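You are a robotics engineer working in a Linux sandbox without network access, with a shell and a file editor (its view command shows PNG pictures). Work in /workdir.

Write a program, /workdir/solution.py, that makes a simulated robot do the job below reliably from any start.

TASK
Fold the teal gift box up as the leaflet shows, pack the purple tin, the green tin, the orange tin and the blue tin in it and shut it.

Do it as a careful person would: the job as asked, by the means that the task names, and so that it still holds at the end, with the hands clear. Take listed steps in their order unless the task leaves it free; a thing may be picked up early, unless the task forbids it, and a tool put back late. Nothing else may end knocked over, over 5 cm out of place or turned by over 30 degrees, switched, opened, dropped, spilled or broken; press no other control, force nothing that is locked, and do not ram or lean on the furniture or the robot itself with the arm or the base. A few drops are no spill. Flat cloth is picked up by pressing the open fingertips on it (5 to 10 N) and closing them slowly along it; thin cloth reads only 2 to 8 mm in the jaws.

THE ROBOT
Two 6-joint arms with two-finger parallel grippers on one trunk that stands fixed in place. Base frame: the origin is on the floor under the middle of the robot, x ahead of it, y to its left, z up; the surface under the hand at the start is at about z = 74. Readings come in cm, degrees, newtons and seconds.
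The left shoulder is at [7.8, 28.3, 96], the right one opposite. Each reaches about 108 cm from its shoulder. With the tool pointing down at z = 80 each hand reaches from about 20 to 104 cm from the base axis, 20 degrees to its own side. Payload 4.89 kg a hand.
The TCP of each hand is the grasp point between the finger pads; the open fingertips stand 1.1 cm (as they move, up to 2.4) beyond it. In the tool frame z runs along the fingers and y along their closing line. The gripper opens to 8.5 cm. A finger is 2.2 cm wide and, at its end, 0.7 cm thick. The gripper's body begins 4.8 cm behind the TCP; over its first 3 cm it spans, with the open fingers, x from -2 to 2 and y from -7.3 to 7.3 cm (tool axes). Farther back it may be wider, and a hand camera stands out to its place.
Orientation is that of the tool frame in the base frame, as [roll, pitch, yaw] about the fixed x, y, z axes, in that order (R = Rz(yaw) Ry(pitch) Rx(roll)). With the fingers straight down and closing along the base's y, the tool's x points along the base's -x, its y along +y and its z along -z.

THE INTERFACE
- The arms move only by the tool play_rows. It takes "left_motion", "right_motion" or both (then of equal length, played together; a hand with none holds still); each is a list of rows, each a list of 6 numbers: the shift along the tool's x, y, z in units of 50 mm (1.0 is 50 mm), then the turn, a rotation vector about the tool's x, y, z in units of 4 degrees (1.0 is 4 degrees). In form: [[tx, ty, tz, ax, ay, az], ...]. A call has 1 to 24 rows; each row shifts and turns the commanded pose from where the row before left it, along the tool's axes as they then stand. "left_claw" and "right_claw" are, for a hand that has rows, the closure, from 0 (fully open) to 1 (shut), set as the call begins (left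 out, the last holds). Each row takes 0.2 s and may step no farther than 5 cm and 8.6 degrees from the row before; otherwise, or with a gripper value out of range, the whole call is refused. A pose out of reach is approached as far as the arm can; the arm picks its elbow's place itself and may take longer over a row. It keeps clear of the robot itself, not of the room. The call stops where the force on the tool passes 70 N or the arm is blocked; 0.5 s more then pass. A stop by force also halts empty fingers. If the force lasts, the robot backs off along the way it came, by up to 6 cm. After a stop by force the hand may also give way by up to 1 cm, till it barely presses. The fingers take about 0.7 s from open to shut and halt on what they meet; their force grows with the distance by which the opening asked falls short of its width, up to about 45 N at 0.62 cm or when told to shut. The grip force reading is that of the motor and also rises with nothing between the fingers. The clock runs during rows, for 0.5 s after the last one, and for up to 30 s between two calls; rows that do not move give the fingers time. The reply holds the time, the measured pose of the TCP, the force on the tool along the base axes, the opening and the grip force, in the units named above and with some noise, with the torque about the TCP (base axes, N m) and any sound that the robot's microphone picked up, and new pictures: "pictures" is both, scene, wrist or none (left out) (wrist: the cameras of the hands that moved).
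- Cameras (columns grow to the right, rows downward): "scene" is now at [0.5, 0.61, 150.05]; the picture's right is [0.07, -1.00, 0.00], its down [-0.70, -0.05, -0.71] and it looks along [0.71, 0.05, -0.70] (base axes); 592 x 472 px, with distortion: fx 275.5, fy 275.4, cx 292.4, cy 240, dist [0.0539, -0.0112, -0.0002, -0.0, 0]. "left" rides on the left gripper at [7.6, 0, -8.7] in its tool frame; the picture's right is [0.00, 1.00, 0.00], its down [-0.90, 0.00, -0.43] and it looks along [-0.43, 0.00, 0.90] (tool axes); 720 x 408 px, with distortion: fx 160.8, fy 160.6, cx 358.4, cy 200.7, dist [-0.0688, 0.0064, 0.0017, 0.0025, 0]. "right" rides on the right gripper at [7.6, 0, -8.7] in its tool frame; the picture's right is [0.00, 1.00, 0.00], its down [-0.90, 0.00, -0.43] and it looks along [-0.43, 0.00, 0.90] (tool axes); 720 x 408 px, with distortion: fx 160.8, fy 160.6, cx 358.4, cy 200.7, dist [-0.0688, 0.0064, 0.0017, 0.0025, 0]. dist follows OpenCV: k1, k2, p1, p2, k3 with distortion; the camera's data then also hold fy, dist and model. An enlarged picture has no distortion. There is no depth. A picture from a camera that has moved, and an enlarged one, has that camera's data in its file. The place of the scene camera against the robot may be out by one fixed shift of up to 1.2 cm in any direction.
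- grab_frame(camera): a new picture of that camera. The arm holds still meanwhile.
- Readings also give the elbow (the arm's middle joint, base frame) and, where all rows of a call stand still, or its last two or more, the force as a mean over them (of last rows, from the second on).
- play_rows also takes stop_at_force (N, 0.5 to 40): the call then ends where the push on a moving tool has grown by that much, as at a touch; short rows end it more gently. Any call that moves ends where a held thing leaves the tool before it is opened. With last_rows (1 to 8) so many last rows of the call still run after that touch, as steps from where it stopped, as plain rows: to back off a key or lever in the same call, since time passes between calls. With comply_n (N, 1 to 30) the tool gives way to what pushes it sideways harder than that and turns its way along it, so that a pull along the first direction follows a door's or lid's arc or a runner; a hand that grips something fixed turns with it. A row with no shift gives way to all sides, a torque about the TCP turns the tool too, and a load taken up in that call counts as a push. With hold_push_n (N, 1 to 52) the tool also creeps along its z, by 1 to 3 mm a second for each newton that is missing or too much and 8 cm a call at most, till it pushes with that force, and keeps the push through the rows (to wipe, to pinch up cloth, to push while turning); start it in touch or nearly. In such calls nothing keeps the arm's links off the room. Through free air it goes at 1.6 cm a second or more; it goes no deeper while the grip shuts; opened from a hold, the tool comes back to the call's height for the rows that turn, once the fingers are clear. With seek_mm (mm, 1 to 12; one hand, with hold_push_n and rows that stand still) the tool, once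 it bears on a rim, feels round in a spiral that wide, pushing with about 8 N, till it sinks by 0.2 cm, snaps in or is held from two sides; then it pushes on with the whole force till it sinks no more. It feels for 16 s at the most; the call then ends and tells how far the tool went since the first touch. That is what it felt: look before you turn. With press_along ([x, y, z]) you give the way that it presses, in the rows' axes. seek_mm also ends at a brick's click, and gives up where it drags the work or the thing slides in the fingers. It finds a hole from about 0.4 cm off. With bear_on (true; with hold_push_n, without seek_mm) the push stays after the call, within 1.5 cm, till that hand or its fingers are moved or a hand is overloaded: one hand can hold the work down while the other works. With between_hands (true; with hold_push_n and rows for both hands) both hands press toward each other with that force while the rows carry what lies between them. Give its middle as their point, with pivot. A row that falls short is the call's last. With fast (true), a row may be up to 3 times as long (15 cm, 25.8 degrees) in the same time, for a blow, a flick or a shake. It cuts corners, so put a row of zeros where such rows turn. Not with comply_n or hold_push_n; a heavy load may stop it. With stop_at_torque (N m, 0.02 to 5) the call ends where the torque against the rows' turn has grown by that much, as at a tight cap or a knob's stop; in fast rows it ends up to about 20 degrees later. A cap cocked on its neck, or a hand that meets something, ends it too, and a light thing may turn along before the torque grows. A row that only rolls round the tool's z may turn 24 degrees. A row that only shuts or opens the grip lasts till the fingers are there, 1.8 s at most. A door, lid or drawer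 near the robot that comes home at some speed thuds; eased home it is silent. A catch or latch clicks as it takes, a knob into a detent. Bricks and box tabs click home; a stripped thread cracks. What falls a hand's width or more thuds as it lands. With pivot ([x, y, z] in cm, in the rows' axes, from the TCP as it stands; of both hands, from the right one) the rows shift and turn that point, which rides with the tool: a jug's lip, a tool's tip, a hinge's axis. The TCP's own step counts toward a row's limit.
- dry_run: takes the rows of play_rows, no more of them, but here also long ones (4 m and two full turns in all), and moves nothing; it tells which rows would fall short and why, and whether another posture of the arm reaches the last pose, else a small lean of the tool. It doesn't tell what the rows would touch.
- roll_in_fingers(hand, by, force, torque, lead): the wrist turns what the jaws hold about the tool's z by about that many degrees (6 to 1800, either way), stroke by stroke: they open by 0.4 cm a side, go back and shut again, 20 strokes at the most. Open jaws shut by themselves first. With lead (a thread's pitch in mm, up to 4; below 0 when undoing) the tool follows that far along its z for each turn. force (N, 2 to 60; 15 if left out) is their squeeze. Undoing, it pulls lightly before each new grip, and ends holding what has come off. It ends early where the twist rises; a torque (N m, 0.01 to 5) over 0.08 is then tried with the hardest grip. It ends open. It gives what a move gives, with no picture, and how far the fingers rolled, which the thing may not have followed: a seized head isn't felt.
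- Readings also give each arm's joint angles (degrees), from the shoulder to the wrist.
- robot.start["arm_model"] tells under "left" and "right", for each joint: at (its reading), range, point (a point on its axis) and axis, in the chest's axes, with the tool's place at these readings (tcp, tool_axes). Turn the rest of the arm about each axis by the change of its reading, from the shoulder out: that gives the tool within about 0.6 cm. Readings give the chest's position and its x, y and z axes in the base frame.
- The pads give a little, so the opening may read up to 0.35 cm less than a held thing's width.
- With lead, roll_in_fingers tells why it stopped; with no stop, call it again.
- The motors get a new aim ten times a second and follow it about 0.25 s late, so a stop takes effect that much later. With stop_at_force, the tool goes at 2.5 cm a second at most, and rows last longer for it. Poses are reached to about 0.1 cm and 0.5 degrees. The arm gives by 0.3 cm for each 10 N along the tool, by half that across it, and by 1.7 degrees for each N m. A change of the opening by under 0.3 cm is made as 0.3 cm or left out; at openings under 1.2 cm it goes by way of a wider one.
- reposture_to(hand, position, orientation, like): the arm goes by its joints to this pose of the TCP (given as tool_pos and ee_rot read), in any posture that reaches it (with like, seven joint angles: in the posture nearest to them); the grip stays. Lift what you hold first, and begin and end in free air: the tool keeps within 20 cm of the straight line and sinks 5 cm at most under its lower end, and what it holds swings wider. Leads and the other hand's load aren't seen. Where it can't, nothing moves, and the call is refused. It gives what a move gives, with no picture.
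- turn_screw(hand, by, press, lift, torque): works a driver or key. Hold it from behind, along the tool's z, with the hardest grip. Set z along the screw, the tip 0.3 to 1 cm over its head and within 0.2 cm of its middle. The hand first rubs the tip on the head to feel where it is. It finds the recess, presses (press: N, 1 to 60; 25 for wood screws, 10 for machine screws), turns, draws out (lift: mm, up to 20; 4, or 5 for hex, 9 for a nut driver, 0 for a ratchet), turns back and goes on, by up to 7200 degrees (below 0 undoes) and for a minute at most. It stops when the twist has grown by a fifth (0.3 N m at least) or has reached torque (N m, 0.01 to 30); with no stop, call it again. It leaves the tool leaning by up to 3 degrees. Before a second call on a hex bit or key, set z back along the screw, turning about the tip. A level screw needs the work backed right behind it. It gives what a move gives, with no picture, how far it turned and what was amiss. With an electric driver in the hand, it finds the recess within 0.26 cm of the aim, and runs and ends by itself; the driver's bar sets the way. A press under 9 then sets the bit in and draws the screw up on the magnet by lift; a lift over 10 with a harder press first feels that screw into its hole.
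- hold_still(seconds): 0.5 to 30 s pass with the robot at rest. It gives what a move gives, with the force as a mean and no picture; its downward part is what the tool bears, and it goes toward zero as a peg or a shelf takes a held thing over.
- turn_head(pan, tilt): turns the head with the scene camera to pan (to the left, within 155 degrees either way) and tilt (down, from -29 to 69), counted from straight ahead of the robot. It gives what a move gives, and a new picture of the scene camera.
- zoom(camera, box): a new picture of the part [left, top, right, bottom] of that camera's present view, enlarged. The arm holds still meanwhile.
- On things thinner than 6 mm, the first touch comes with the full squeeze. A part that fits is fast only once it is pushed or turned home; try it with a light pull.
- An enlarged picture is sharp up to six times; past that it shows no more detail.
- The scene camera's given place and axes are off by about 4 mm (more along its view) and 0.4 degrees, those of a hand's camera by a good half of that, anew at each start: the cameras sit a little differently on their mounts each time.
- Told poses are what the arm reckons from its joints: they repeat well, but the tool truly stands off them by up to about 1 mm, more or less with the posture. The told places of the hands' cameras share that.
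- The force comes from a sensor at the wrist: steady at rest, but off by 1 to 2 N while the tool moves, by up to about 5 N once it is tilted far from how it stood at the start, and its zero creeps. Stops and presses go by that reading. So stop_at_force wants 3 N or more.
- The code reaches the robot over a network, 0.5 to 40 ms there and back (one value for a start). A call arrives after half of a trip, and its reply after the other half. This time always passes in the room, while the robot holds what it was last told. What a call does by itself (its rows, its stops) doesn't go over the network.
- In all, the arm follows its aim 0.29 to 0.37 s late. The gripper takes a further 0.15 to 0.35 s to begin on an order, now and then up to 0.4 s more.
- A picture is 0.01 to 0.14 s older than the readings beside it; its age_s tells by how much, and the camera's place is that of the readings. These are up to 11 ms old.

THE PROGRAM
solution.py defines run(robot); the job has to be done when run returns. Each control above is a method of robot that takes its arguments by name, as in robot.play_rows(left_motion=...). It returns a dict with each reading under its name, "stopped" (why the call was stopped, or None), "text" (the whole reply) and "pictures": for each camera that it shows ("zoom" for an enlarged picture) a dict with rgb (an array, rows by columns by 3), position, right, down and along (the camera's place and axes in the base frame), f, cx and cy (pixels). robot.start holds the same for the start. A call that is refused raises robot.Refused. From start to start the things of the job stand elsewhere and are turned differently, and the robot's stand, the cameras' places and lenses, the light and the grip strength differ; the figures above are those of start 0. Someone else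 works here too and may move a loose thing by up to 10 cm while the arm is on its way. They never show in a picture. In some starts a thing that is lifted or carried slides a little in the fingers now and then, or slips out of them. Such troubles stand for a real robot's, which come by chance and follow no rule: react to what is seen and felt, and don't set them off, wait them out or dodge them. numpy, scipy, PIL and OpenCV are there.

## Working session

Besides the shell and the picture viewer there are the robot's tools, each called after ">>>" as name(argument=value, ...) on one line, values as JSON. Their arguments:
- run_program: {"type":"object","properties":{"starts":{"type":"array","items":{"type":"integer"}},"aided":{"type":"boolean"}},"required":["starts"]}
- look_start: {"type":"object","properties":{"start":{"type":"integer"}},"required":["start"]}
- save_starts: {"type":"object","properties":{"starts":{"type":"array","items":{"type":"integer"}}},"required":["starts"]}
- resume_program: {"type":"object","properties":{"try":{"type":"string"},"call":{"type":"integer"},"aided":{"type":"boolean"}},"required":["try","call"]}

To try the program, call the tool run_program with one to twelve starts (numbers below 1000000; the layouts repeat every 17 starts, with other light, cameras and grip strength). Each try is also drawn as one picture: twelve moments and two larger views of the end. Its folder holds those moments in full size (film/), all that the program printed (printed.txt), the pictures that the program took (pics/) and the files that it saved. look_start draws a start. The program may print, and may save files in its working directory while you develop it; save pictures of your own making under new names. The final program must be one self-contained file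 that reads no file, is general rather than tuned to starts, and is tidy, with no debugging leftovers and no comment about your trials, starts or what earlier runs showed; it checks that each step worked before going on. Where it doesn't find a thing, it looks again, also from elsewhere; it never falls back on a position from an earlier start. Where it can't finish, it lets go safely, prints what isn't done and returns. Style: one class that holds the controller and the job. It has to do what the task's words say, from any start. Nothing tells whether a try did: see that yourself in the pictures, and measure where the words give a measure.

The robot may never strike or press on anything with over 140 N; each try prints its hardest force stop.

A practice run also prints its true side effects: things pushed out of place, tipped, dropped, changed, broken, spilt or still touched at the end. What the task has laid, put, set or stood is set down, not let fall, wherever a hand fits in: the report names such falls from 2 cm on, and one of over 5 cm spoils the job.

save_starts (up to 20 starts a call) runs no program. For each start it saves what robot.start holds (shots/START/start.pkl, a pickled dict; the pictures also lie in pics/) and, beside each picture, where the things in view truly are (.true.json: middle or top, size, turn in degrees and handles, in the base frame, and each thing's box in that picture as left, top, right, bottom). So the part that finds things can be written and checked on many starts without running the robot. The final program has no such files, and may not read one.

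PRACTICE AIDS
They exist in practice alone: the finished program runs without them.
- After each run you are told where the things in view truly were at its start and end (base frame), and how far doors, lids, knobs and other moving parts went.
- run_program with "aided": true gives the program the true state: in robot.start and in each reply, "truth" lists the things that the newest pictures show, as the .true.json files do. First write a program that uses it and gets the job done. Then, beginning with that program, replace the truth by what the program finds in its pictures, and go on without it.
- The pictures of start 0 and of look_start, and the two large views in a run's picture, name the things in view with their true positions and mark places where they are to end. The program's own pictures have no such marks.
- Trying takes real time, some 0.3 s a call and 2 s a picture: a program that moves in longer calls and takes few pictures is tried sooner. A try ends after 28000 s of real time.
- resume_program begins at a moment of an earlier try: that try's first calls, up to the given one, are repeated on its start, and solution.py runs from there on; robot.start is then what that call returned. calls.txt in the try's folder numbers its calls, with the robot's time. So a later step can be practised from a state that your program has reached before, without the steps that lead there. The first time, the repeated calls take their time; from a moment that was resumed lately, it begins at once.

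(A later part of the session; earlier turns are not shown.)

```bash
cd /workdir/dev; cat p1.py
```

```text
"""Fold a mailer-style gift box from its flat blank, pack four tins in it and shut it.

Lengths are in cm, angles in degrees, forces in N. The box frame has its origin on the table
under the middle of the box's floor, y toward the lid, x across and away from the robot, z up.
"""
import re
from contextlib import suppress

import cv2
import numpy as np
from scipy.optimize import least_squares
from scipy.spatial.transform import Rotation

HANDS = ('left', 'right')
X, Y, UP = np.eye(3)
FULL_OPENING, PAD_HALF_WIDTH, PAD_THICKNESS = 8.53, 1.1, 0.7
ARM_STIFFNESS, WRIST_REACH, HAND_LENGTH = 21.0, 88.0, 27.0
SHOULDERS = {'left': np.array([6.0, 42.0, 0.0]), 'right': np.array([6.0, -42.0, 0.0])}
# Balls (x, y, z from the fingertips in tool axes, radius) that hold a hand opened for a tin.
HAND_SHAPE = [(0, side * y, z, radius) for side in (-1, 1)
              for y, z, radius in ((3.6, -0.5, 1.2), (3.8, -2.5, 1.2), (4.2, -4.5, 1.4), (5.3, -8, 2.2))]
HAND_SHAPE += [(0, 0, -14, 5), (7.6, 0, -11.5, 3.5)]

CARD, WALL_HEIGHT = 0.27, 4.62
WORK_DEPTH = 14.7
TIN_RADIUS, TIN_HEIGHT, LABEL_RADIUS = 2.3, 2.2, 1.75
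PACKING_LEAN, MOST_LEAN = 15, 40
TIN_HUES = {'purple': 280, 'green': 115, 'orange': 27, 'blue': 218}
SLOTS = [(x, y) for x in (-3.2, 3.2) for y in (-3.0, 3.4)]
NEAR, FAR = -1, 1
SIDE_NAMES = {NEAR: 'near', FAR: 'far'}


def blank_panels():
    """name -> (parent, point on the hinge, way out from the hinge, outline) in the flat blank."""
    def across(y0, half0, y1, half1):
        return [(-half0, y0), (half0, y0), (half1, y1), (-half1, y1)]

    panels = {
        'floor': (None, (0, 0), (0, 1), across(-8.65, 8.1, 8.65, 8.1)),
        'front wall': ('floor', (0, -8.65), (0, -1), across(-8.65, 8.3, -13.0, 8.3)),
        'wall top': ('front wall', (0, -13.0), (0, -1), across(-13.0, 7.9, -13.6, 7.9)),
        'inner wall': ('wall top', (0, -13.6), (0, -1), across(-13.6, 7.9, -17.8, 7.6)),
        'back wall': ('floor', (0, 8.65), (0, 1), across(8.65, 8.2, 13.0, 8.2)),
        'lid': ('back wall', (0, 13.0), (0, 1), across(13.0, 7.75, 29.25, 7.75)),
        'flap': ('lid', (0, 29.25), (0, 1), across(29.25, 7.2, 32.65, 6.1)),
    }
    outlines = {
        'side': [(8.1, -8.4), (12.45, -8.4), (12.45, 8.4), (8.1, 8.4)],
        'front ear': [(8.45, -8.4), (8.45, -13.9), (11.3, -13.9), (12.3, -11.95), (12.3, -8.4)],
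        'back ear': [(8.45, 8.4), (12.3, 8.4), (12.3, 11.35), (11.2, 13.3), (8.45, 13.3)],
        'wing': [(7.75, 13.45), (9.2, 14.2), (10.3, 15.55), (11.2, 17.35), (11.2, 27.1), (7.75, 28.5)],
    }
    for s, word in SIDE_NAMES.items():
        for part, parent, hinge, out in (('side', 'floor', (8.1 * s, 0), (s, 0)),
                                         ('front ear', f'{word} side', (0, -8.4), (0, -1)),
                                         ('back ear', f'{word} side', (0, 8.4), (0, 1)),
                                         ('wing', 'lid', (7.75 * s, 0), (s, 0))):
            panels[f'{word} {part}'] = (parent, hinge, out, [(s * x, y) for x, y in outlines[part]])
    return panels


def outline_samples(name, spacing=0.5):
    """Points along a panel's outline, their outward normals, and whether each lies on a cut edge."""
    corners = np.array(PANELS[name][3], float)
    hinges = [p[1:3] for key, p in PANELS.items() if p[0] and name in (key, p[0])]
    points, normals, cut = [], [], []
    for a, b in zip(corners, np.roll(corners, -1, axis=0)):
        length = np.linalg.norm(b - a)
        normal = np.array([b[1] - a[1], a[0] - b[0]]) / length
        normal *= np.sign(normal @ (a - corners.mean(axis=0)))
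        creased = any(abs((a - at) @ out) + abs((b - at) @ out) < 0.01 for at, out in hinges)
        count = max(1, int(length / spacing))
        for share in (np.arange(count) + 0.5) / count:
            points.append([*(a + share * (b - a)), 0])
            normals.append([*normal, 0])
            cut.append(not creased)
    return np.array(points), np.array(normals), np.array(cut)


PANELS = blank_panels()
SAMPLES = {name: outline_samples(name) for name in PANELS}


def sin(degrees):
    return np.sin(np.radians(degrees))


def cos(degrees):
    return np.cos(np.radians(degrees))


def unit(vectors):
    return np.asarray(vectors, float) / np.linalg.norm(vectors, axis=-1, keepdims=True)


def level(heading):
    """The level direction that many degrees left of straight ahead."""
    return np.array([cos(heading), sin(heading), 0.0])


def heading_of(vector):
    return float(np.degrees(np.arctan2(vector[1], vector[0])))


def wrap(degrees):
    return (degrees + 180) % 360 - 180


def turned(vector):
    """The matrix of a rotation vector in degrees."""
    return cv2.Rodrigues(np.radians(np.asarray(vector, float)))[0]


def tool_axes(along, camera_side):
    """The tool's axes for fingers that point `along`, with the hand camera toward `camera_side`."""
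    z = unit(along)
    x = unit(camera_side - z * (z @ camera_side))
    return np.column_stack([x, np.cross(z, x), z])


def leaning(toward, degrees):
    """The way that the fingers point when the wrist leans from upright toward a level direction."""
    return -UP * cos(degrees) - np.asarray(toward) * sin(degrees)


def in_steps(start, goals, step, turn):
    """Fill in a list of {hand: pose} so that no step is longer, or turns more, than given."""
    filled = []
    for goal in goals:
        spins = {hand: Rotation.from_matrix(axes @ start[hand][1].T).as_rotvec(degrees=True)
                 for hand, (_, axes) in goal.items()}
        count = max(max(np.linalg.norm(position - start[hand][0]) / step, np.linalg.norm(spins[hand]) / turn)
                    for hand, (position, _) in goal.items())
        count = max(1, int(np.ceil(count - 1e-6)))
        for share in np.arange(1, count + 1) / count:
            filled.append({hand: (start[hand][0] + share * (position - start[hand][0]),
                                  turned(share * spins[hand]) @ start[hand][1])
                           for hand, (position, _) in goal.items()})
        start = goal
    return filled


def as_rows(poses):
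    """The rows of play_rows that lead from each pose of the TCP to the next."""
    return [[*(axes.T @ (next_position - position) / 5).tolist(),
             *(Rotation.from_matrix(axes.T @ next_axes).as_rotvec(degrees=True) / 4).tolist()]
            for (position, axes), (next_position, next_axes) in zip(poses, poses[1:])]


def stretch(hand, point):
    """The level distance from a hand's shoulder to a point."""
    return np.linalg.norm((point - SHOULDERS[hand])[:2])


def hand_for(point):
    return 'left' if point[1] > 0 else 'right'


def sides_toward(hand, point):
    """The sides on which the camera of a hand at a point can stand, and the merit of each."""
    return [(level(heading_of(SHOULDERS[hand] - point) + turn), -abs(turn) / 100) for turn in range(-90, 91, 15)]


def finger_reach(opening):
    """How far the fingertips stand beyond the TCP."""
    return float(np.interp(opening, [0, 2.12, 4.23, 6.44, 8.53], [2.36, 2.38, 2.19, 1.77, 1.1]))


def place_panels(pose, folds, table, mirror):
    """name -> (matrix, offset) that take a panel's points in the flat blank to the base frame."""
    lid_way = level(pose[2])
    axes = np.column_stack([mirror * np.cross(lid_way, UP), lid_way, UP])
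    placed = {'floor': (axes, np.array([pose[0], pose[1], table + CARD / 2]))}
    for name, (parent, hinge, out, _) in PANELS.items():
        if parent:
            matrix, offset = placed[parent]
            fold = turned(np.array([out[1], -out[0], 0]) * folds[name])
            hinge = np.array([*hinge, 0])
            placed[name] = (matrix @ fold, offset + matrix @ (hinge - fold @ hinge))
    return placed


def blank_clearance(pose, point):
    """How far a point lies outside the flat blank."""
    flat = np.array([(point[:2] - pose[:2]) @ level(pose[2] + way)[:2] for way in (-90, 0)] + [0])
    return min(((flat - points) * normals).sum(axis=1).max() for points, normals, _ in SAMPLES.values())


def slope(out, angle):
    """For a panel raised by an angle: the way from its hinge to its edge, and the way that its back faces."""
    return out * cos(angle) + UP * sin(angle), out * sin(angle) - UP * cos(angle)


def beside(hinge, out, angle, length, overlap=1.2):
    """Where shut, upright fingertips stand to hold a panel at an angle with their narrow side."""
    along, behind = slope(out, angle)
    touch = along * length - UP * overlap if angle <= 90 else along * (length - overlap)
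    return hinge + touch + behind * CARD / 2 + out * PAD_HALF_WIDTH


def on_tin(place, axes):
    """Where the fingertips stand to grip a tin at a place."""
    return place + 1.3 * UP + 0.7 * axes[:, 2]


def remounted(view, fix):
    """A picture whose camera is shifted by fix[:3] and turned by fix[3:], along its own axes."""
    return {**view, 'position': view['position'] + fix[:3] @ view['axes'], 'axes': turned(fix[3:]) @ view['axes']}


def project(view, points):
    """The pixels at which a picture shows points of the base frame."""
    seen = (np.asarray(points, float) - view['position']) @ view['axes'].T
    depth = np.maximum(seen[..., 2], 0.2 * np.linalg.norm(seen, axis=-1))
    x, y = seen[..., 0] / depth, seen[..., 1] / depth
    k1, k2, p1, p2, k3 = view.get('dist', (0, 0, 0, 0, 0))
    r2 = x * x + y * y
    gain = 1 + r2 * (k1 + r2 * (k2 + r2 * k3))
    u = x * gain + 2 * p1 * x * y + p2 * (r2 + 2 * x * x)
    v = y * gain + 2 * p2 * x * y + p1 * (r2 + 2 * y * y)
    return np.stack([view['cx'] + view['f'] * u, view['cy'] + view.get('fy', view['f']) * v], axis=-1)


def sample(image, pixels):
    pixels = pixels.astype(np.float32)
    return cv2.remap(image, pixels[..., 0], pixels[..., 1], cv2.INTER_LINEAR, borderValue=0)


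def plane_grid(middle, half, height, cell):
    """Base-frame points of a level grid; rows go along x and columns along y."""
    steps = np.arange(-half, half + cell / 2, cell)
    x, y = np.meshgrid(middle[0] + steps, middle[1] + steps, indexing='ij')
    return np.stack([x, y, np.full_like(x, height)], axis=-1)


def teal_and_light(rgb):
    """How far green exceeds red (made up for where it is overexposed), and the brightness."""
    red, green = rgb[..., 0].astype(np.float32), rgb[..., 1].astype(np.float32)
    green = np.where((green > 249) & (red < 228), np.maximum(green, 1.55 * red), green)
    return green - red, green + red + 20


def teal_mask(rgb):
    teal, light = teal_and_light(rgb)
    return (teal > 0.13 * light) & (rgb[..., 2] > 0.7 * rgb[..., 1]) & (rgb[..., 2] < 1.2 * rgb[..., 1])


def covered(placed, eye, points, but, ahead_only):
    """Which sight lines from the eye to the points meet a panel (ahead of the point, if so asked)."""
    hit = np.zeros(len(points), bool)
    for name, (matrix, offset) in placed.items():
        start, rays = (eye - offset) @ matrix, (points - eye) @ matrix
        share = -start[2] / np.where(abs(rays[:, 2]) < 1e-9, 1e-9, rays[:, 2])
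        edge, normals, _ = SAMPLES[name]
        beyond = ((start + share[:, None] * rays) @ normals.T - (edge * normals).sum(axis=1)).max(axis=1)
        inside = (beyond < 0.08) & (but != name)
        hit |= inside & (share < 1) if ahead_only else inside
    return hit


def expected_edges(view, placed):
    """The outline points at which a picture should pass from teal to something else."""
    eye = view['position']
    names, flat, rims, insides, outsides, tan = [], [], [], [], [], []
    for name, (matrix, offset) in placed.items():
        points, normals, cut = SAMPLES[name]
        facing = (eye - offset) @ matrix[:, 2]
        face = points + [0, 0, np.sign(facing) * CARD / 2]
        rim, outward = face @ matrix.T + offset, normals @ matrix.T
        to_eye = (eye - rim) / np.linalg.norm(eye - rim, axis=1)[:, None]
        slant = abs(to_eye @ matrix[:, 2])
        keep = slant > 0.2
        names += [name] * keep.sum()
        flat.append(face[keep])
        rims.append(rim[keep])
        insides.append((rim - 0.4 * outward)[keep])
        outsides.append((rim + 0.45 * outward)[keep])
        tan.append((cut & ((outward * to_eye).sum(axis=1) > 0.45) & (outward[:, 2] > 0.3))[keep])
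    names = np.array(names)
    flat, rims, insides, outsides, tan = map(np.concatenate, (flat, rims, insides, outsides, tan))
    keep = ~covered(placed, eye, insides, names, True) & ~covered(placed, eye, outsides, names, True)
    keep &= tan | ~covered(placed, eye, outsides, names, False)
    pixels = project(view, rims)
    keep &= (pixels > 4).all(axis=1) & (pixels < np.array(view['rgb'].shape[1::-1]) - 5).all(axis=1)
    names, flat, rims, outsides, pixels, tan = (part[keep] for part in (names, flat, rims, outsides, pixels, tan))
    faces = np.array([placed[name][0][:, 2] for name in names]).reshape(-1, 3)
    along = project(view, rims + np.cross(faces, outsides - rims)) - pixels
    normals = along[:, ::-1] * [1, -1] / np.linalg.norm(along, axis=1)[:, None]
    room = ((project(view, outsides) - pixels) * normals).sum(axis=1)
    return {'names': names, 'flat': flat, 'rims': rims, 'tan': tan, 'pixels': pixels,
            'normals': normals * np.sign(room)[:, None], 'size': np.linalg.norm(rims - eye, axis=1) / view['f']}


def find_edges(view, edges, reach):
    """For each expected edge, how many pixels out the teal really ends (NaN: not within reach)."""
    if not len(edges['names']):
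        return np.zeros(0)
    limit = np.maximum(reach / edges['size'], 1.5)[:, None]
    steps = np.arange(-int(limit.max()) - 4, int(limit.max()) + 5)
    strips = sample(view['rgb'], edges['pixels'][:, None] + edges['normals'][:, None] * steps[:, None])
    teal, light = teal_and_light(strips)
    fall = teal[:, 1:-3] - teal[:, 3:-1]
    steps = steps[2:-2]
    purity = teal / light
    ends = (purity[:, :-4] > 0.13) & (np.minimum(purity[:, 3:-1], purity[:, 4:]) < 0.6 * purity[:, :-4])
    score = ends * fall / light[:, :-4]
    peak = (fall >= np.roll(fall, 1, axis=1)) & (fall > np.roll(fall, -1, axis=1)) & (abs(steps) <= limit)
    best = (score * peak * (1 - 0.5 * abs(steps) / limit)).argmax(axis=1).clip(1, len(steps) - 2)
    rows = np.arange(len(best))
    before, at, after = (fall[rows, best + k] for k in (-1, 0, 1))
    shift = np.clip(0.5 * (after - before) / np.maximum(2 * at - before - after, 1e-6), -0.5, 0.5)
    return np.where((score * peak)[rows, best] > 0.06, steps[best] + shift, np.nan)


def fit_edges(scenes, spread, reaches=(1.0, 0.6, 0.35, 0.35)):
    """The change of some unknowns that best lays the box's outline on the pictures.

    scenes(change) gives a list of (picture, placed panels); spread is the likely size of each change.
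    """
    spread = np.asarray(spread, float)
    change = np.zeros(len(spread))
    for reach in reaches:
        matches = []
        for view, placed in scenes(change):
            edges = expected_edges(view, placed)
            out = find_edges(view, edges, reach)
            edges['pixels'] = edges['pixels'] + edges['normals'] * out[:, None]
            matches.append({key: value[np.isfinite(out)] for key, value in edges.items()})

        def misfit(trial):
            errors = [trial / spread * 0.15]
            for (view, placed), match in zip(scenes(trial), matches):
                points = np.zeros_like(match['flat'])
                for name, (matrix, offset) in placed.items():
                    own = match['names'] == name
                    points[own] = match['flat'][own] @ matrix.T + offset
                off = ((project(view, points) - match['pixels']) * match['normals']).sum(axis=1)
                errors.append(off * match['size'])
            return np.concatenate(errors)

        change = least_squares(misfit, change, loss='cauchy', f_scale=reach / 3, x_scale=spread,
                               max_nfev=8).x
    return change


def count_edges(view, placed, reach=0.22):
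    """How many of the expected edges a picture shows, and how many it lacks though no arm can hide them."""
    edges = expected_edges(view, placed)
    if not len(edges['names']):
        return 0, 0
    out = find_edges(view, edges, reach)
    beyond = edges['pixels'] + edges['normals'] * (np.nan_to_num(out) + 0.4 / edges['size'])[:, None]
    found = np.isfinite(out) & (edges['tan'] | ~teal_mask(sample(view['rgb'], beyond[None])[0]))
    rays = edges['rims'] - view['position']
    rays /= np.linalg.norm(rays, axis=1)[:, None]
    lacking = ~found
    for middle, radius in view.get('arms', ()):
        lacking &= np.linalg.norm(np.cross(rays, middle - view['position']), axis=1) > radius
    return found.sum(), lacking.sum()


def edge_support(view, placed):
    found, lacking = count_edges(view, placed)
    return found / (found + lacking + 25)


def match_silhouette(view, folds, table, mirror, middle, half, headings):
    """The rough pose [x, y, heading] at which the box best covers the teal in a picture."""
    cell, size = 0.5, 42
    grid = plane_grid(middle, half + size, table + CARD, cell)
    teal = sample(teal_mask(view['rgb']).astype(np.float32), project(view, grid))
    eye, span = view['position'], int(2 * size / cell) + 1
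    best = (-np.inf, None)
    for heading in headings:
        shape = np.zeros((span, span), np.uint8)
        for name, (matrix, offset) in place_panels([*middle[:2], heading], folds, table, mirror).items():
            corners = np.pad(np.array(PANELS[name][3]), ((0, 0), (0, 1))) @ matrix.T + offset
            shadow = eye + (corners - eye) * ((table + CARD - eye[2]) / (corners[:, 2] - eye[2]))[:, None]
            cells = (shadow[:, :2] - middle[:2] + size) / cell
            cv2.fillPoly(shape, [np.round(cells[:, ::-1] * 16).astype(np.int32)], 1, shift=4)
        template = 3.0 * shape - 2.0 * cv2.dilate(shape, np.ones((9, 9), np.uint8))
        scores = cv2.matchTemplate(teal, template.astype(np.float32), cv2.TM_CCORR) / shape.sum()
        row, column = np.unravel_index(scores.argmax(), scores.shape)
        if scores.max() > best[0]:
            best = (scores.max(), [middle[0] - half + row * cell, middle[1] - half + column * cell, heading])
    return np.array(best[1]), best[0]


def find_table_edge(view, middle, table):
    """The table's front edge near a point on it: (level direction onto the table, offset along it)."""
    light = np.log(view['rgb'].astype(np.float32).mean(axis=2) + 10)
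    teal = cv2.dilate(teal_mask(view['rgb']).astype(np.float32), np.ones((3, 3)))
    backs, runs = np.arange(7, 36, 0.2), np.arange(-44, 44.1, 1.0)

    def contrast(heading):
        points = (np.array([*middle[:2], table]) - backs[:, None, None] * level(heading)
                  + runs[None, :, None] * level(heading + 90))
        pixels = project(view, points)
        seen, hidden = sample(light, pixels), sample(teal, pixels) > 0
        steps = np.clip(seen[:-8] - seen[8:], -0.3, 0.8) * ~(hidden[:-8] | hidden[8:])
        scores = steps.mean(axis=1)
        top = max(0, scores.argmax() - 4)
        weights = np.maximum(scores[top:top + 9] - 0.7 * scores.max(), 0) + 1e-9
        return scores.max(), heading, np.average(backs[4:-4][top:top + 9], weights=weights)

    rough = max(contrast(heading) for heading in np.arange(-66, 67, 1.5))[1]
    score, heading, back = max(contrast(rough + more) for more in np.arange(-1.5, 1.6, 0.25))
    if score < 0.1:
        return None
    return level(heading), level(heading)[:2] @ middle[:2] - back


def colour_mask(rgb, colour):
    hue, saturation, value = np.moveaxis(cv2.cvtColor(rgb.astype(np.float32) / 255, cv2.COLOR_RGB2HSV), -1, 0)
    width, least = {'orange': (15, 0.58), 'blue': (20, 0.38)}.get(colour, (32, 0.27))
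    return ((abs(wrap(hue - TIN_HUES[colour])) < width) & (saturation > least) & (value > 0.08)).astype(np.float32)


def find_tin(view, colour, ground, middle, half):
    """Where a tin stands at height `ground`, within `half` of a point: (place, how well it matches)."""
    top, eye, cell = ground + TIN_HEIGHT, view['position'], 0.125
    mask = colour_mask(view['rgb'], colour)
    grid = plane_grid(middle, half, top, 0.4)
    amount = cv2.blur(sample(mask, project(view, grid)), (11, 11))
    best = (None, 0.0)
    for _ in range(4):
        if amount.max() < 0.06:
            break
        spot = grid[np.unravel_index(amount.argmax(), amount.shape)]
        amount[np.linalg.norm(grid - spot, axis=-1) < 4.5] = 0
        pixels = project(view, plane_grid(spot, 11, top, cell))
        coloured, grey = sample(mask, pixels), sample(view['rgb'], pixels).min(axis=2).astype(np.float32)
        around = np.median(grey)
        white = np.clip((grey - around) / max(grey.max() - around, 20), 0, 1)
        offsets = plane_grid((0, 0), 6, 0, cell)[..., :2]
        foot = (eye - spot)[:2] * TIN_HEIGHT / (eye[2] - ground)
        from_top = np.linalg.norm(offsets, axis=-1)
        from_body = np.min([np.linalg.norm(offsets - foot * s, axis=-1) for s in np.linspace(0, 1, 7)], axis=0)
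        label, body = from_top < 1.5, (from_body < TIN_RADIUS) & (from_top > 1.9)
        outside = (from_body > TIN_RADIUS + 0.1) & (from_body < TIN_RADIUS + 1.0)

        def mean(image, part):
            return cv2.matchTemplate(image, (part / part.sum()).astype(np.float32), cv2.TM_CCORR)

        scores = (mean(np.maximum(coloured, white * 0.5), body) + 0.5 * mean(white - coloured, label)
                  - mean(coloured + 0.5 * white, outside)) / 1.5
        scores *= np.minimum(1, mean(coloured, body) / 0.25)
        if scores.max() > best[1]:
            row, column = np.unravel_index(scores.argmax(), scores.shape)
            best = (np.array([spot[0] - 5 + row * cell, spot[1] - 5 + column * cell, ground]), float(scores.max()))
    return best


def match_tins(view, image, middles, faces, margin):
    """How well tins, given by their middles and the ways that their labels face, match a picture."""
    sight = unit(middles - view['position'])
    facing = -(sight * faces).sum(axis=1, keepdims=True)
    wide = unit(np.cross(faces, sight))
    tall, deep = np.cross(sight, wide), np.cross(wide, faces) * np.sign(facing)
    end = faces * TIN_HEIGHT / 2
    rims = [(wide * side * TIN_RADIUS + end * up, wide * side) for side in (-1, 1) for up in (-0.55, 0, 0.55)]
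    labels = []
    for angle in np.arange(9, 360, 18):
        radial = wide * cos(angle) + deep * sin(angle)
        out = unit(wide * cos(angle) * abs(facing) + tall * sin(angle))
        rims.append((radial * TIN_RADIUS + end * np.sign(sin(angle)), out))
        labels.append((radial * LABEL_RADIUS + end * np.sign(facing), radial))
    points, ways = np.array(rims + labels).transpose(1, 2, 0, 3)
    inside, outside = (sample(image, project(view, middles[:, None] + points + ways * by)) for by in (-margin, margin))
    contrast = np.minimum(np.linalg.norm((inside - outside)[..., :3], axis=-1) / 0.5, 1)
    rim = (contrast + 0.5 * inside[..., 3] - 2 * outside[..., 3])[:, :len(rims)].mean(axis=1)
    label = np.where(facing > 0, 0.5 * contrast - inside[..., 3], inside[..., 3] - 0.5)[:, len(rims):].mean(axis=1)
    return rim + 0.5 * label * abs(facing[:, 0]) ** 0.5


def fit_tin(views, colour, near):
    """A tin near a point of the table, however it lies: its middle, its label's way, and how well it matches."""
    images = [np.dstack([np.log(view['rgb'] + np.float32(25)), colour_mask(view['rgb'], colour)]) for view in views]
    grid = np.concatenate([plane_grid(near, 11, near[2] + up, 0.5) for up in np.arange(1, 12, 0.5)])
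    amount = 1
    for view, image in zip(views, images):
        blur = 1.2 * view['f'] / np.linalg.norm(near - view['position'])
        amount = amount * sample(cv2.GaussianBlur(image[..., 3], (0, 0), blur), project(view, grid))
    random, count = np.random.default_rng(0), 8000
    middles, faces = grid[np.unravel_index(amount.argmax(), amount.shape)][None], np.zeros((1, 3))
    for spread, margin in ((1.1, 0.5), (0.4, 0.4), (0.25, 0.3), (0.15, 0.25), (0.08, 0.2), (0.04, 0.15)):
        parents = np.arange(count) % len(middles)
        middles = middles[parents] + random.normal(0, spread, (count, 3))
        faces = unit(faces[parents] + random.normal(0, 0.6 * spread, (count, 3)))
        lowest = middles[:, 2] - TIN_HEIGHT / 2 * abs(faces[:, 2]) - TIN_RADIUS * np.linalg.norm(faces[:, :2], axis=1)
        scores = np.mean([match_tins(*seen, middles, faces, margin) for seen in zip(views, images)], axis=0)
        scores -= 0.5 * np.maximum(near[2] - 0.5 - lowest, 0)
        best = np.argsort(-scores)[:count // 50]
        middles, faces = middles[best], faces[best]
    return middles[0], faces[0], scores.max()


def find_tops(view, grid):
    """The points of a grid over the teal tray at which the tops of tins lie."""
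    rgb = sample(view['rgb'], project(view, grid))
    light = rgb.max(axis=2)
    tops = (~teal_mask(rgb) & (light > 0.9 * np.median(light))).astype(np.float32)
    amount = cv2.GaussianBlur(tops, (0, 0), 1.1 / np.linalg.norm(grid[0, 1] - grid[0, 0]))
    places = []
    while amount.max() > 0.5:
        places.append(grid[np.unravel_index(amount.argmax(), amount.shape)])
        amount[np.linalg.norm(grid - places[-1], axis=-1) < 4] = 0
    return places
```

```bash
cd /workdir/dev; cat p2.py
```

```text
class GiftBoxJob:
    """The controller of both arms and the job itself."""

    def __init__(self, robot):
        self.robot = robot
        self.now = robot.start
        self.aim = {hand: self.tool_pose(hand) for hand in HANDS}
        self.opening = {hand: self.now[f'{hand}_width'] for hand in HANDS}
        self.holding_down = {}
        self.scene = None
        self.scene_fix = np.zeros(6)
        self.table = 74.0
        self.edge = None
        self.pose = None
        self.mirror = 1
        self.lid_hand, self.front_hand = HANDS
        self.folds = dict.fromkeys(PANELS, 0.0)
        self.tins = {}
        self.not_at = {colour: [] for colour in TIN_HUES}
        self.packed = set()
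        self.carried = {}
        self.misses = 0
        self.random = np.random.default_rng(0)
        self.clicks = 0

    # ---------------------------------------------------------------- moving

    def tool_pose(self, hand):
        axes = Rotation.from_euler('xyz', self.now[f'{hand}_ee_rot'], degrees=True).as_matrix()
        return np.array(self.now[f'{hand}_tool_pos'], float), axes

    def tip(self, hand):
        """Where the point between the fingertips is, in the base frame."""
        position, axes = self.tool_pose(hand)
        return position + axes[:, 2] * finger_reach(self.opening[hand])

    def force(self, hand):
        """The force on a hand, along the box's axes."""
        return np.array(self.now.get(f'{hand}_mean force', self.now[f'{hand}_ft_force'])) @ self.box_axes()

    def box_axes(self):
        lid_way = level(self.pose[2])
        return np.column_stack([self.mirror * np.cross(lid_way, UP), lid_way, UP])

    def to_base(self, point):
        return np.array([*self.pose[:2], self.table]) + self.box_axes() @ point

    def to_box(self, point):
        return (point - np.array([*self.pose[:2], self.table])) @ self.box_axes()

    def depth(self, point):
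        """How far behind the table's edge a point lies."""
        return point[:2] @ self.edge[0][:2] - self.edge[1]

    def finger(self, tip, along=-UP, camera=-X):
        """A pose of the fingertips, given in the box frame."""
        axes = self.box_axes()
        return self.to_base(tip), tool_axes(axes @ along, axes @ camera)

    def own_end(self, hand):
        return Y if hand == self.lid_hand else -Y

    def play(self, **arguments):
        self.now = self.robot.play_rows(**arguments)
        self.clicks += ' '.join(re.findall(r'heard:.*', self.now['text'])).count('click')
        return self.now['stopped']

    def move(self, paths, opening=None, step=4.5, turn=8.0, rest=0, carrying=False, **options):
        """Lead fingertips through poses (hand -> list). False if a touch or a lost load ended it."""
        self.opening.update(dict.fromkeys(paths, opening) if opening is not None else {})
        options.update({f'{hand}_claw': 1 - opening / FULL_OPENING for hand in paths if opening is not None})
        ahead = [{hand: (tip - axes[:, 2] * finger_reach(self.opening[hand]), axes)
                  for hand, (tip, axes) in zip(paths, poses)} for poses in zip(*paths.values())]
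        ahead += ahead[-1:] * rest
        for _ in range(30):
            ahead = in_steps(self.aim, ahead, step, turn)
            batch = ahead[:24]
            rows = {f'{hand}_motion': as_rows([self.aim[hand]] + [poses[hand] for poses in batch]) for hand in paths}
            stopped = self.play(**rows, **options)
            if stopped or 'out of reach' in self.now['text']:
                self.aim.update({hand: self.tool_pose(hand) for hand in (HANDS if stopped else paths)})
                if stopped and ('as much as was asked' in stopped or carrying and 'left the tool' in stopped):
                    return False
                reason = stopped or 'a pose is out of reach'
                for hand, push in self.holding_down.items():
                    self.bear(hand, push)
                if 'left the tool' not in reason:
                    raise RuntimeError(reason)
                row = re.search(r'row (\d+)', stopped)
                ahead = ahead[min(int(row.group(1)), len(batch)) - 1 if row else 0:]
                continue
            self.aim.update(batch[-1])
            ahead = ahead[24:]
            if not ahead:
                return True
        raise RuntimeError('a move is stopped again and again')

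    def go(self, hand, *poses, **options):
        return self.move({hand: list(poses)}, **options)

    def aimed_tip(self, hand):
        position, axes = self.aim[hand]
        return position + axes[:, 2] * finger_reach(self.opening[hand]), axes

    def shift(self, hand, by, **options):
        tip, axes = self.aimed_tip(hand)
        return self.go(hand, (tip + by, axes), **options)

    def drawn_in(self, point):
        """A point, brought forward if it lies near whatever stands at the back of the table."""
        return point - max(0, self.depth(point) - 30) * self.edge[0] if self.edge else point

    def over(self, hand, pose, height):
        """The poses that lead up to a height, across, and down to a pose."""
        ends = [(np.array([*tip[:2], max(tip[2], self.table + height)]), axes)
                for tip, axes in (self.aimed_tip(hand), pose)]
        return [ends[0], *[(self.drawn_in(tip), axes) for tip, axes in ends], ends[1], pose]

    def travel(self, hand, pose, height=8, rest=1, **options):
        """Go through free air to a pose, and reckon further moves from where the hand has truly come to rest."""
        arrived = self.go(hand, *self.over(hand, pose, height), rest=rest, **options)
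        self.aim[hand] = self.tool_pose(hand)
        return arrived

    def touch_down(self, hand, depth, **options):
        """Lower a hand slowly until it bears on something. False if it doesn't."""
        return not self.shift(hand, -UP * depth, step=0.2, stop_at_force=4, **options)

    def wait(self, seconds):
        self.now = self.robot.hold_still(seconds=seconds)

    def bear(self, hand, push):
        down = self.aim[hand][1].T @ -UP
        self.play(**{f'{hand}_motion': [[0.0] * 6] * 6}, hold_push_n=push, bear_on=True, press_along=down.tolist())

    def descend(self, hand, pose, height, opening):
        """Travel to above a pose, and come down to it feeling for anything in the way."""
        self.travel(hand, self.over(hand, pose, height)[-2], height, opening=opening)
        if not self.go(hand, pose, rest=2, stop_at_force=12):
            raise RuntimeError(f'the {hand} hand meets something on its way down')

    def hold_down(self, hand, x, y, push, lean=35, z=CARD):
        """Pin the box to the table with a hand that leans toward its own end, and see that it is the right spot."""
        own = self.own_end(hand)
        spot = np.array([x, y, z + 0.15]) + PAD_HALF_WIDTH * (UP * sin(lean) - own * cos(lean))
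        self.release(hand)
        self.descend(hand, self.finger(spot, leaning(own, lean), own), 9, 4.5)
        self.bear(hand, push)
        self.holding_down[hand] = push
        self.look()
        if np.linalg.norm(self.to_box(self.tip(hand)) - spot) > 1.5:
            raise RuntimeError('the box has been moved')

    def release(self, hand):
        if self.holding_down.pop(hand, None):
            self.aim[hand] = self.tool_pose(hand)
            self.shift(hand, UP * 4, rest=1)
            self.aim[hand] = self.tool_pose(hand)

    def stand_by(self, hand, height=10):
        """Take a hand out of the scene camera's view, beyond its own end of the box."""
        self.release(hand)
        self.travel(hand, self.finger((-3, 42 if hand == self.lid_hand else -29, height + 2)), height)

    def park(self, *hands):
        for hand in hands:
            self.release(hand)
        rests = {hand: (np.array([42, 58 if hand == 'left' else -58, self.table + 28]), tool_axes(-UP, -X))
                 for hand in hands}
        if any(np.linalg.norm(self.tip(hand) - rests[hand][0]) > 1 for hand in hands):
            self.move({hand: self.over(hand, pose, 20) for hand, pose in rests.items()})

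    # ---------------------------------------------------------------- seeing

    def picture(self, reply, fix=None):
        view = dict(next(iter(reply['pictures'].values())))
        view['position'] = np.array(view['position'], float)
        view['axes'] = np.array([view['right'], view['down'], view['along']], float)
        return view if fix is None else remounted(view, fix)

    def turn_head(self, pan, tilt):
        self.now = self.robot.turn_head(pan=pan, tilt=tilt)
        self.scene = self.picture(self.now)

    def zoom(self, camera, whole, points, fix=None):
        """An enlarged picture of the part of a camera's view `whole` that holds these points."""
        pixels = project(whole if fix is None else remounted(whole, fix), points)
        size = np.array(whole['rgb'].shape[1::-1])
        half = size / 2 * np.clip((np.ptp(pixels, axis=0) / size).max(), 1 / 8, 1)
        middle = np.clip((pixels.min(axis=0) + pixels.max(axis=0)) / 2, half, size - half)
        box = [int(value) for value in (*(middle - half), *(middle + half))]
        return self.picture(self.robot.zoom(camera=camera, box=box), fix)

    def placed(self, pose=None, folds=None):
        return place_panels(self.pose if pose is None else pose, folds or self.folds, self.table, self.mirror)

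    def outline(self, guess=None):
        """Points along the edges of all panels, in the base frame."""
        placed = self.placed(folds={**self.folds, **(guess or {})})
        return np.concatenate([SAMPLES[name][0] @ matrix.T + offset for name, (matrix, offset) in placed.items()])

    def view_box(self, margin=3, guesses=()):
        outline = np.concatenate([self.outline(guess)[::3] for guess in (None, *guesses[::5])])
        points = np.concatenate([outline + margin * way for way in (X, -X, Y, -Y, 2 * UP)])
        return {**self.zoom('scene', self.scene, points, self.scene_fix), 'arms': self.arm_balls()}

    def arm_balls(self):
        """Balls (middle, radius) that hold the hands and forearms."""
        balls = []
        for hand in HANDS:
            tip, axes = self.tip(hand), self.tool_pose(hand)[1]
            balls += [(tip - axes[:, 2] * back, min(3 + 0.6 * back, 8)) for back in range(0, 28, 3)]
            balls.append((tip + axes @ HAND_SHAPE[-1][:3], 3))
            balls += [(middle, 12) for middle in np.linspace(tip - 33 * axes[:, 2], self.now[f'{hand}_elbow'], 8)]
        return balls

    def fit_box(self, view, reaches=(1.2, 0.7, 0.4, 0.35)):
        """Fit the box's pose, and the folds that are neither flat nor locked square, to a picture."""
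        bent = [name for name, angle in self.folds.items() if angle not in (0, 90)]

        def folds(change):
            return {**self.folds, **{name: self.folds[name] + more for name, more in zip(bent, change[3:])}}

        change = fit_edges(lambda c: [(view, self.placed(self.pose + c[:3], folds(c)))],
                           [2, 2, 4] + [1.5] * len(bent), reaches)
        self.pose, self.folds = self.pose + change[:3], folds(change)
        return edge_support(view, self.placed())

    def agreement(self, view, guess, reach):
        """How well a picture agrees with the model, if some folds stand as guessed."""
        found, lacking = count_edges(view, self.placed(folds={**self.folds, **guess}), reach)
        return found - 0.7 * lacking

    def gauge(self, view, name):
        """Set a fold to the angle at which the model agrees best with a picture."""
        angles = np.arange(0, 115, 3.0)
        scores = [self.agreement(view, {name: angle}, 0.22) - 0.04 * abs(angle - self.folds[name]) for angle in angles]
        self.folds[name] = angles[np.convolve(np.pad(scores, 1, 'edge'), [1, 2, 1], 'valid').argmax()]

    def look(self, *unsure, guesses=(), astray=False):
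        """Find the box's pose anew. Measure the folds named, and choose among guesses at linked folds."""
        pose, folds, fits = self.pose, self.folds, []
        for margin in (3, 14, 25)[astray:]:
            self.pose, self.folds = pose, dict(folds)
            view = self.view_box(margin, guesses)
            if margin > 3:
                self.pose, _ = match_silhouette(view, folds, self.table, self.mirror, pose, margin,
                                                pose[2] + np.arange(-2 * margin, 2 * margin + 1, 2))
                view = self.view_box(3, guesses)
            support = self.fit_box(view)
            if guesses:
                self.folds.update(max(guesses, key=lambda guess: self.agreement(view, guess, 0.55)))
                support = self.fit_box(view)
            if unsure:
                for name in unsure:
                    self.gauge(view, name)
                support = self.fit_box(view, (0.5, 0.35))
            fits.append((support, margin, self.pose, self.folds, view))
            if support > 0.7:
                break
        support, _, self.pose, self.folds, view = max(fits)
        if support < 0.45:
            self.pose, self.folds = pose, folds
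            raise RuntimeError("the box isn't seen")
        return view

    def survey(self):
        """Find the blank and the table's edge, and share out the work between the hands."""
        self.park(*HANDS)
        for pan, tilt in ((0, 45), (35, 45), (-35, 45), (0, 30), (0, 60)):
            self.turn_head(pan, tilt)
            self.pose, score = match_silhouette(self.scene, self.folds, self.table, self.mirror,
                                                level(pan) * 75, 40, np.arange(0, 360, 4))
            if score > 0.65:
                break
        else:
            raise RuntimeError("the blank isn't seen")
        self.fit_box(self.view_box(), (2.0, 1.2, 0.7))
        self.calibrate()
        self.scene = self.picture(self.robot.grab_frame(camera='scene'))
        self.edge = find_table_edge(remounted(self.scene, self.scene_fix), self.pose, self.table)
        if self.edge is None:
            raise RuntimeError("the table's edge isn't seen")
        self.mirror = 1 if np.cross(level(self.pose[2]), UP) @ self.edge[0] > 0 else -1
        self.lid_hand, self.front_hand = HANDS[::self.mirror]

    def calibrate(self):
        """Feel the table's height, and correct the scene camera by a hand camera's views of the blank."""
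        hand = hand_for(self.pose)
        middle = self.to_base((0, 0, 0))
        self.travel(hand, (middle + UP * 2.5, tool_axes(-UP, -X)), 16, opening=0)
        if not self.touch_down(hand, 5):
            raise RuntimeError("the table isn't felt")
        self.shift(hand, -0.4 * UP, step=0.2, rest=2)
        self.table = self.tip(hand)[2] - CARD
        views = []
        for side, along in ((Y, 5), (Y, -9), (-Y, 0)):
            tip = np.array([middle[0] - 3, middle[1] + along, self.table + 13])
            if side[1] < 0:
                self.go(hand, (tip, tool_axes(-UP, -X)))
            self.travel(hand, (tip, tool_axes(-UP, side)), 6)
            views.append(self.picture(self.robot.grab_frame(camera=hand)))
        self.go(hand, (tip, tool_axes(-UP, -X)))
        self.park(hand)
        scene = self.view_box()
        self.pose, _ = match_silhouette(scene, self.folds, self.table, self.mirror, self.pose, 12,
                                        self.pose[2] + np.arange(-30, 31, 2))

        def scenes(change):
            placed = self.placed(self.pose + change[:3])
            return [(remounted(scene, change[3:9]), placed)] + [(remounted(v, change[9:]), placed) for v in views]

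        change = fit_edges(scenes, [3, 3, 4] + [0.8] * 3 + [0.4] * 3 + [0.25] * 6, (3, 2, 1, 0.6, 0.35, 0.35))
        if min(edge_support(*pair) for pair in scenes(change)) < 0.35:
            raise RuntimeError("the cameras disagree about the blank")
        self.pose, self.scene_fix = self.pose + change[:3], self.scene_fix + change[3:9]
```

```bash
cd /workdir/dev; cat p3.py
```

```text
    # ---------------------------------------------------------------- tins

    def close_up(self, camera, middle, half):
        """An enlarged picture of a square of the table."""
        corners = plane_grid(middle, half, self.table, half).reshape(-1, 3)
        if camera == 'scene':
            return self.zoom(camera, self.scene, corners, self.scene_fix)
        return self.zoom(camera, self.picture(self.robot.grab_frame(camera=camera)), corners)

    def in_tray(self, point):
        return (abs(self.to_box(point)[:2]) < 8.5).all()

    def look_in_tray(self):
        """Find the packed tins anew, and see that they are clear of the walls. Gives the places of any others."""
        grid = self.to_base((0, 0, 0)) + plane_grid((0, 0), 7.5, CARD + TIN_HEIGHT, 0.1) @ self.box_axes().T
        places = [top - TIN_HEIGHT * UP for top in find_tops(self.look(), grid)]
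        for colour in sorted(self.packed):
            places.sort(key=lambda place: np.linalg.norm(place - self.tins[colour]))
            if places and np.linalg.norm(places[0] - self.tins[colour]) < 2.5:
                x, y, _ = self.to_box(places[0])
                if abs(x) < 4.7 and y > -4.6:
                    self.tins[colour] = places.pop(0)
                    continue
            self.packed.remove(colour)
        return places

    def look_for_tin(self, colour):
        """Find a tin roughly: where it last stood, else all over the table, at last with the hands' cameras."""
        along = np.cross(UP, self.edge[0])
        middle = self.to_base((0, 8, 0))
        middle += self.edge[0] * (21 - self.depth(middle))
        looks = [('scene', self.tins[colour], 14)] if colour in self.tins else []
        looks += [('scene', middle + along * side, 25) for side in (36, -36, 0)]
        looks += [('left' if side > 0 else 'right', middle + along * side, 20) for side in (10, -10, 35, -35)]
        best, best_score = None, 0.15
        for camera, spot, half in looks:
            if camera != 'scene':
                if best is not None:
                    break
                self.travel(camera, (spot - 8 * self.edge[0] + 24 * UP, tool_axes(-UP, -X)), 20)
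            place, score = find_tin(self.close_up(camera, spot, half), colour, self.table, spot, half)
            if camera != 'scene':
                self.park(camera)
            if score > best_score and 0 < self.depth(place) < 55 and stretch(hand_for(place), place) < 112:
                if score > 0.45 or all(np.linalg.norm(place - other) > 6 for other in self.not_at[colour]):
                    best, best_score = place, score
            if best_score > 0.45:
                break
        if best is None:
            raise RuntimeError(f"the {colour} tin isn't seen")
        self.tins[colour] = best
        return best

    def examine_tin(self, hand, colour):
        """Look closely at a tin from two sides. Gives the way that its label faces, or None if it isn't there."""
        near = np.array([*self.tins[colour][:2], self.table])
        side = level(heading_of(SHOULDERS[hand] - near))
        axes = tool_axes(leaning(side, PACKING_LEAN), side)
        hover = near + side * max(5, stretch(hand, near) - WRIST_REACH) + 16 * UP
        views = []
        for by in (-7, 7):
            self.travel(hand, (self.drawn_in(hover + by * axes[:, 1]), axes), 16, opening=7)
            views.append(self.close_up(hand, near, 11))
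        middle, face, score = fit_tin(views, colour, near)
        if score < 0.9:
            self.not_at[colour].append(near)
            return None
        above = middle[2] - self.table - CARD * self.in_tray(middle) - TIN_HEIGHT / 2
        if above < 0.6:
            sight = np.mean([view['position'] for view in views], axis=0) - middle
            middle, face = middle - sight * above / sight[2], UP * np.sign(face[2])
        self.tins[colour] = middle - UP * TIN_HEIGHT / 2
        return face

    def choose_grip(self, hand, colour, place, grips):
        """The lean and axes of the best of some grips (camera's side, lean, merit): in reach and clear of things."""
        rim = [TIN_RADIUS * level(heading) + TIN_HEIGHT * UP for heading in range(0, 360, 30)]
        things = np.concatenate([self.outline()] + [other + rim for key, other in self.tins.items() if key != colour])

        def rating(grip):
            side, lean, merit = grip
            axes = tool_axes(leaning(side, lean), side)
            gap = 2.5
            for *part, radius in HAND_SHAPE:
                offsets = things - on_tin(place, axes) - axes @ part
                offsets[:, 2] = np.minimum(offsets[:, 2], 0)
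                gap = min(gap, np.linalg.norm(offsets, axis=1).min() - radius)
            too_far = max(stretch(hand, place - HAND_LENGTH * axes[:, 2]) - WRIST_REACH, 0)
            return merit + gap + 8 * min(gap - 0.2, 0) - 3 * too_far

        side, lean, _ = max(grips, key=rating)
        return lean, tool_axes(leaning(side, lean), side)

    def holds_tin(self, hand):
        return self.opening[hand] < 4.2 and abs(self.now[f'{hand}_width'] - 2 * TIN_RADIUS) < 0.35

    def grip_tin(self, hand, place, axes):
        """Grip a tin across its middle and raise it a little. False if it isn't caught."""
        opening = 6 if self.in_tray(place) else 7
        grip = on_tin(place, axes)
        wide = grip - axes[:, 2] * (finger_reach(4.1) - finger_reach(opening))
        self.travel(hand, (wide + 5 * UP, axes), 16, opening=opening)
        if not self.go(hand, (wide, axes), stop_at_force=12) and self.tip(hand)[2] > wide[2] + 0.8:
            return False
        self.go(hand, (grip, axes), opening=4.1, rest=4)
        self.carried[hand] = place
        if self.holds_tin(hand) and self.shift(hand, 1.5 * UP, carrying=True) and self.holds_tin(hand):
            return True
        self.shift(hand, 0, opening=opening, rest=3)
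        return False

    def pick_tin(self, colour):
        """Pick a tin up. Gives the hand and the lean that stands the tin most upright, or None if it fails."""
        hand = hand_for(self.tins[colour])
        face = self.examine_tin(hand, colour)
        if face is not None:
            place = self.tins[colour]
            sides, tilt = sides_toward(hand, place), np.degrees(np.arccos(face[2]))
            if 0 < tilt < 180:
                side = level(heading_of(face))
                if side @ (SHOULDERS[hand] - place) < 0:
                    side, tilt = -side, -tilt
                sides = [(side, 0)]
            wanted = np.clip(PACKING_LEAN + tilt, -MOST_LEAN, MOST_LEAN)
            grips = [(side, lean, merit - abs(lean - wanted) / 8 + self.random.normal(0, 2 * max(self.misses - 1, 0)))
                     for side, merit in sides for lean in (-MOST_LEAN, -15, 0, PACKING_LEAN, MOST_LEAN)]
            lean, axes = self.choose_grip(hand, colour, place, grips)
            self.misses += 1
            if self.grip_tin(hand, place, axes):
                self.misses = 0
                return hand, np.clip(lean - tilt, -MOST_LEAN, MOST_LEAN)
        self.park(hand)
        return None

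    def set_tin_down(self, hand, place, axes, leeway=3.0):
        """Lower a held tin until it stands, and let go. False if it is lost, or stands higher than it may."""
        grip = on_tin(place, axes)
        if not (self.go(hand, (grip + (leeway + 1) * UP, axes), carrying=True, rest=1) and self.holds_tin(hand)):
            return False
        if not (self.touch_down(hand, leeway + 2, carrying=True) and self.holds_tin(hand)):
            return False
        if self.tip(hand)[2] > grip[2] + leeway:
            return False
        self.shift(hand, 0, opening=5.6, rest=4)
        self.shift(hand, 6 * UP, step=2)
        return True

    def in_the_way(self, point):
        """Whether a tin there would hinder sliding the blank to its working place, or folding it."""
        way = self.way_to_go()
        return (blank_clearance(self.pose + way, point) < 6.3
                or min(blank_clearance(self.pose + share * way, point) for share in np.arange(0.2, 1, 0.1)) < 3.5)

    def free_spots(self, hand, colour):
        """Places on the table, out of the way, where a hand can stand a tin; the best come first."""
        goal = self.pose + self.way_to_go()
        spots = [np.array([*goal[:2], self.table]) + self.edge[0] * x + level(goal[2]) * y
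                 for x in range(-6, 15, 2) for y in range(-44, 58, 2)]
        spots = [spot for spot in spots if stretch(hand, spot) < WRIST_REACH - 3
                 and all(np.linalg.norm(spot - other) > 8.5 for key, other in self.tins.items() if key != colour)
                 and blank_clearance(self.pose, spot) > 6 and blank_clearance(goal, spot) > 7.5
                 and not self.in_the_way(spot)]
        middle = np.array([*goal[:2], self.table]) + 7 * level(goal[2])
        return sorted(spots, key=lambda spot: np.linalg.norm(spot - self.tins[colour])
                      + 2 * abs((spot - middle) @ level(goal[2])))

    def clear_height(self, *ends):
        """How high the fingertips must go for a held tin to pass over the box between two points."""
        outline = self.outline()
        gaps = np.linalg.norm((outline[:, None] - np.linspace(*ends, 30))[..., :2], axis=-1).min(axis=1)
        return max([4.5, *(outline[gaps < 9, 2] - self.table + 3)])

    def set_aside(self, colour, hand, lean):
        """Stand a held tin on a free spot."""
        spots = self.free_spots(hand, colour)
        while spots and self.holds_tin(hand):
            spot = spots[0]
            grips = [(side, lean, merit) for side, merit in sides_toward(hand, spot)]
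            axes = self.choose_grip(hand, colour, spot, grips)[1]
            height = self.clear_height(self.tip(hand), spot)
            if (self.travel(hand, (on_tin(spot, axes) + 4 * UP, axes), height, carrying=True)
                    and self.set_tin_down(hand, spot, axes)):
                self.tins[colour] = spot
                break
            spots = [other for other in spots if np.linalg.norm(other - spot) > 10]
        else:
            if self.holds_tin(hand):
                raise RuntimeError(f'there is no room for the {colour} tin')
        self.park(hand)

    def clear_the_way(self):
        """Set aside the tins that stand too near the blank's path or its working place. Gives their colours."""
        hindering = [colour for colour in TIN_HUES if self.in_the_way(self.look_for_tin(colour))]
        for colour in hindering:
            held = self.pick_tin(colour)
            if held:
                self.set_aside(colour, *held)
        return hindering

    # ---------------------------------------------------------------- sliding the blank

    def way_to_go(self):
        """From the box's pose to the one at which both hands reach all of it: along the table's edge."""
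        inward, offset = self.edge
        y = -7.0 * self.mirror
        goal = [(offset + WORK_DEPTH - inward[1] * y) / inward[0], y, heading_of(self.mirror * np.cross(UP, inward))]
        way = goal - self.pose
        return np.array([*way[:2], wrap(way[2])])

    def sliding_spot(self, places):
        """The first of some places along the blank where a finger has the table under it."""
        for y in places:
            x = np.clip(WORK_DEPTH - self.depth(self.to_base((0, y, 0))), -3, 4)
            if self.depth(self.to_base((x, y, 0))) > 2.5:
                break
        return x, y

    def slide_blank(self, way):
        """Slide the blank some of the way under two fingertips, which go further as they slip on it."""
        start, way = self.pose, way * (1.25, 1.25, 1.4)
        length = np.linalg.norm(way[:2]) + 0.42 * abs(way[2])
        shares = np.linspace(0, min(1, 12 / length), int(min(length, 12) / 0.7) + 2)
        flat = not any(self.folds.values())
        spots = {self.front_hand: self.sliding_spot((-11, -5) if flat else (-3,)),
                 self.lid_hand: self.sliding_spot((26, 21, 16) if flat else (21, 16))}

        def fingers(shares, z):
            paths = {hand: [] for hand in spots}
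            for share in shares:
                self.pose = start + share * way
                for hand, spot in spots.items():
                    paths[hand].append(self.finger((*spot, z)))
            return paths

        pressing = CARD - 6 / ARM_STIFFNESS
        self.move({hand: self.over(hand, path[0], 8) for hand, path in fingers([0], 6).items()}, opening=0)
        if self.move(fingers([0], 1.2), stop_at_force=12):
            self.move(fingers([0], pressing), step=0.6, rest=1)
            with suppress(RuntimeError):
                self.move(fingers(shares[1:], pressing))
        self.park(*HANDS)
        self.look(astray=True)

    def bring_to_work(self, slack):
        """Bring the box within some slack of its working place, with no tin in the way."""
        for _ in range(15):
            way = self.way_to_go()
            if abs(self.depth(self.to_base((0, 23, 0))) - self.depth(self.pose) - 0.45) < 2.1 * slack:
                way[2] = 0
            there = not way[2] and abs(self.depth(self.pose) - WORK_DEPTH) < slack and np.linalg.norm(way) < 5 * slack
            if there and self.holding_down:
                return
            self.park(*HANDS)
            if self.clear_the_way():
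                self.look()
            elif there:
                return
            else:
                self.slide_blank(way)
        raise RuntimeError("the blank doesn't slide to its working place")
```

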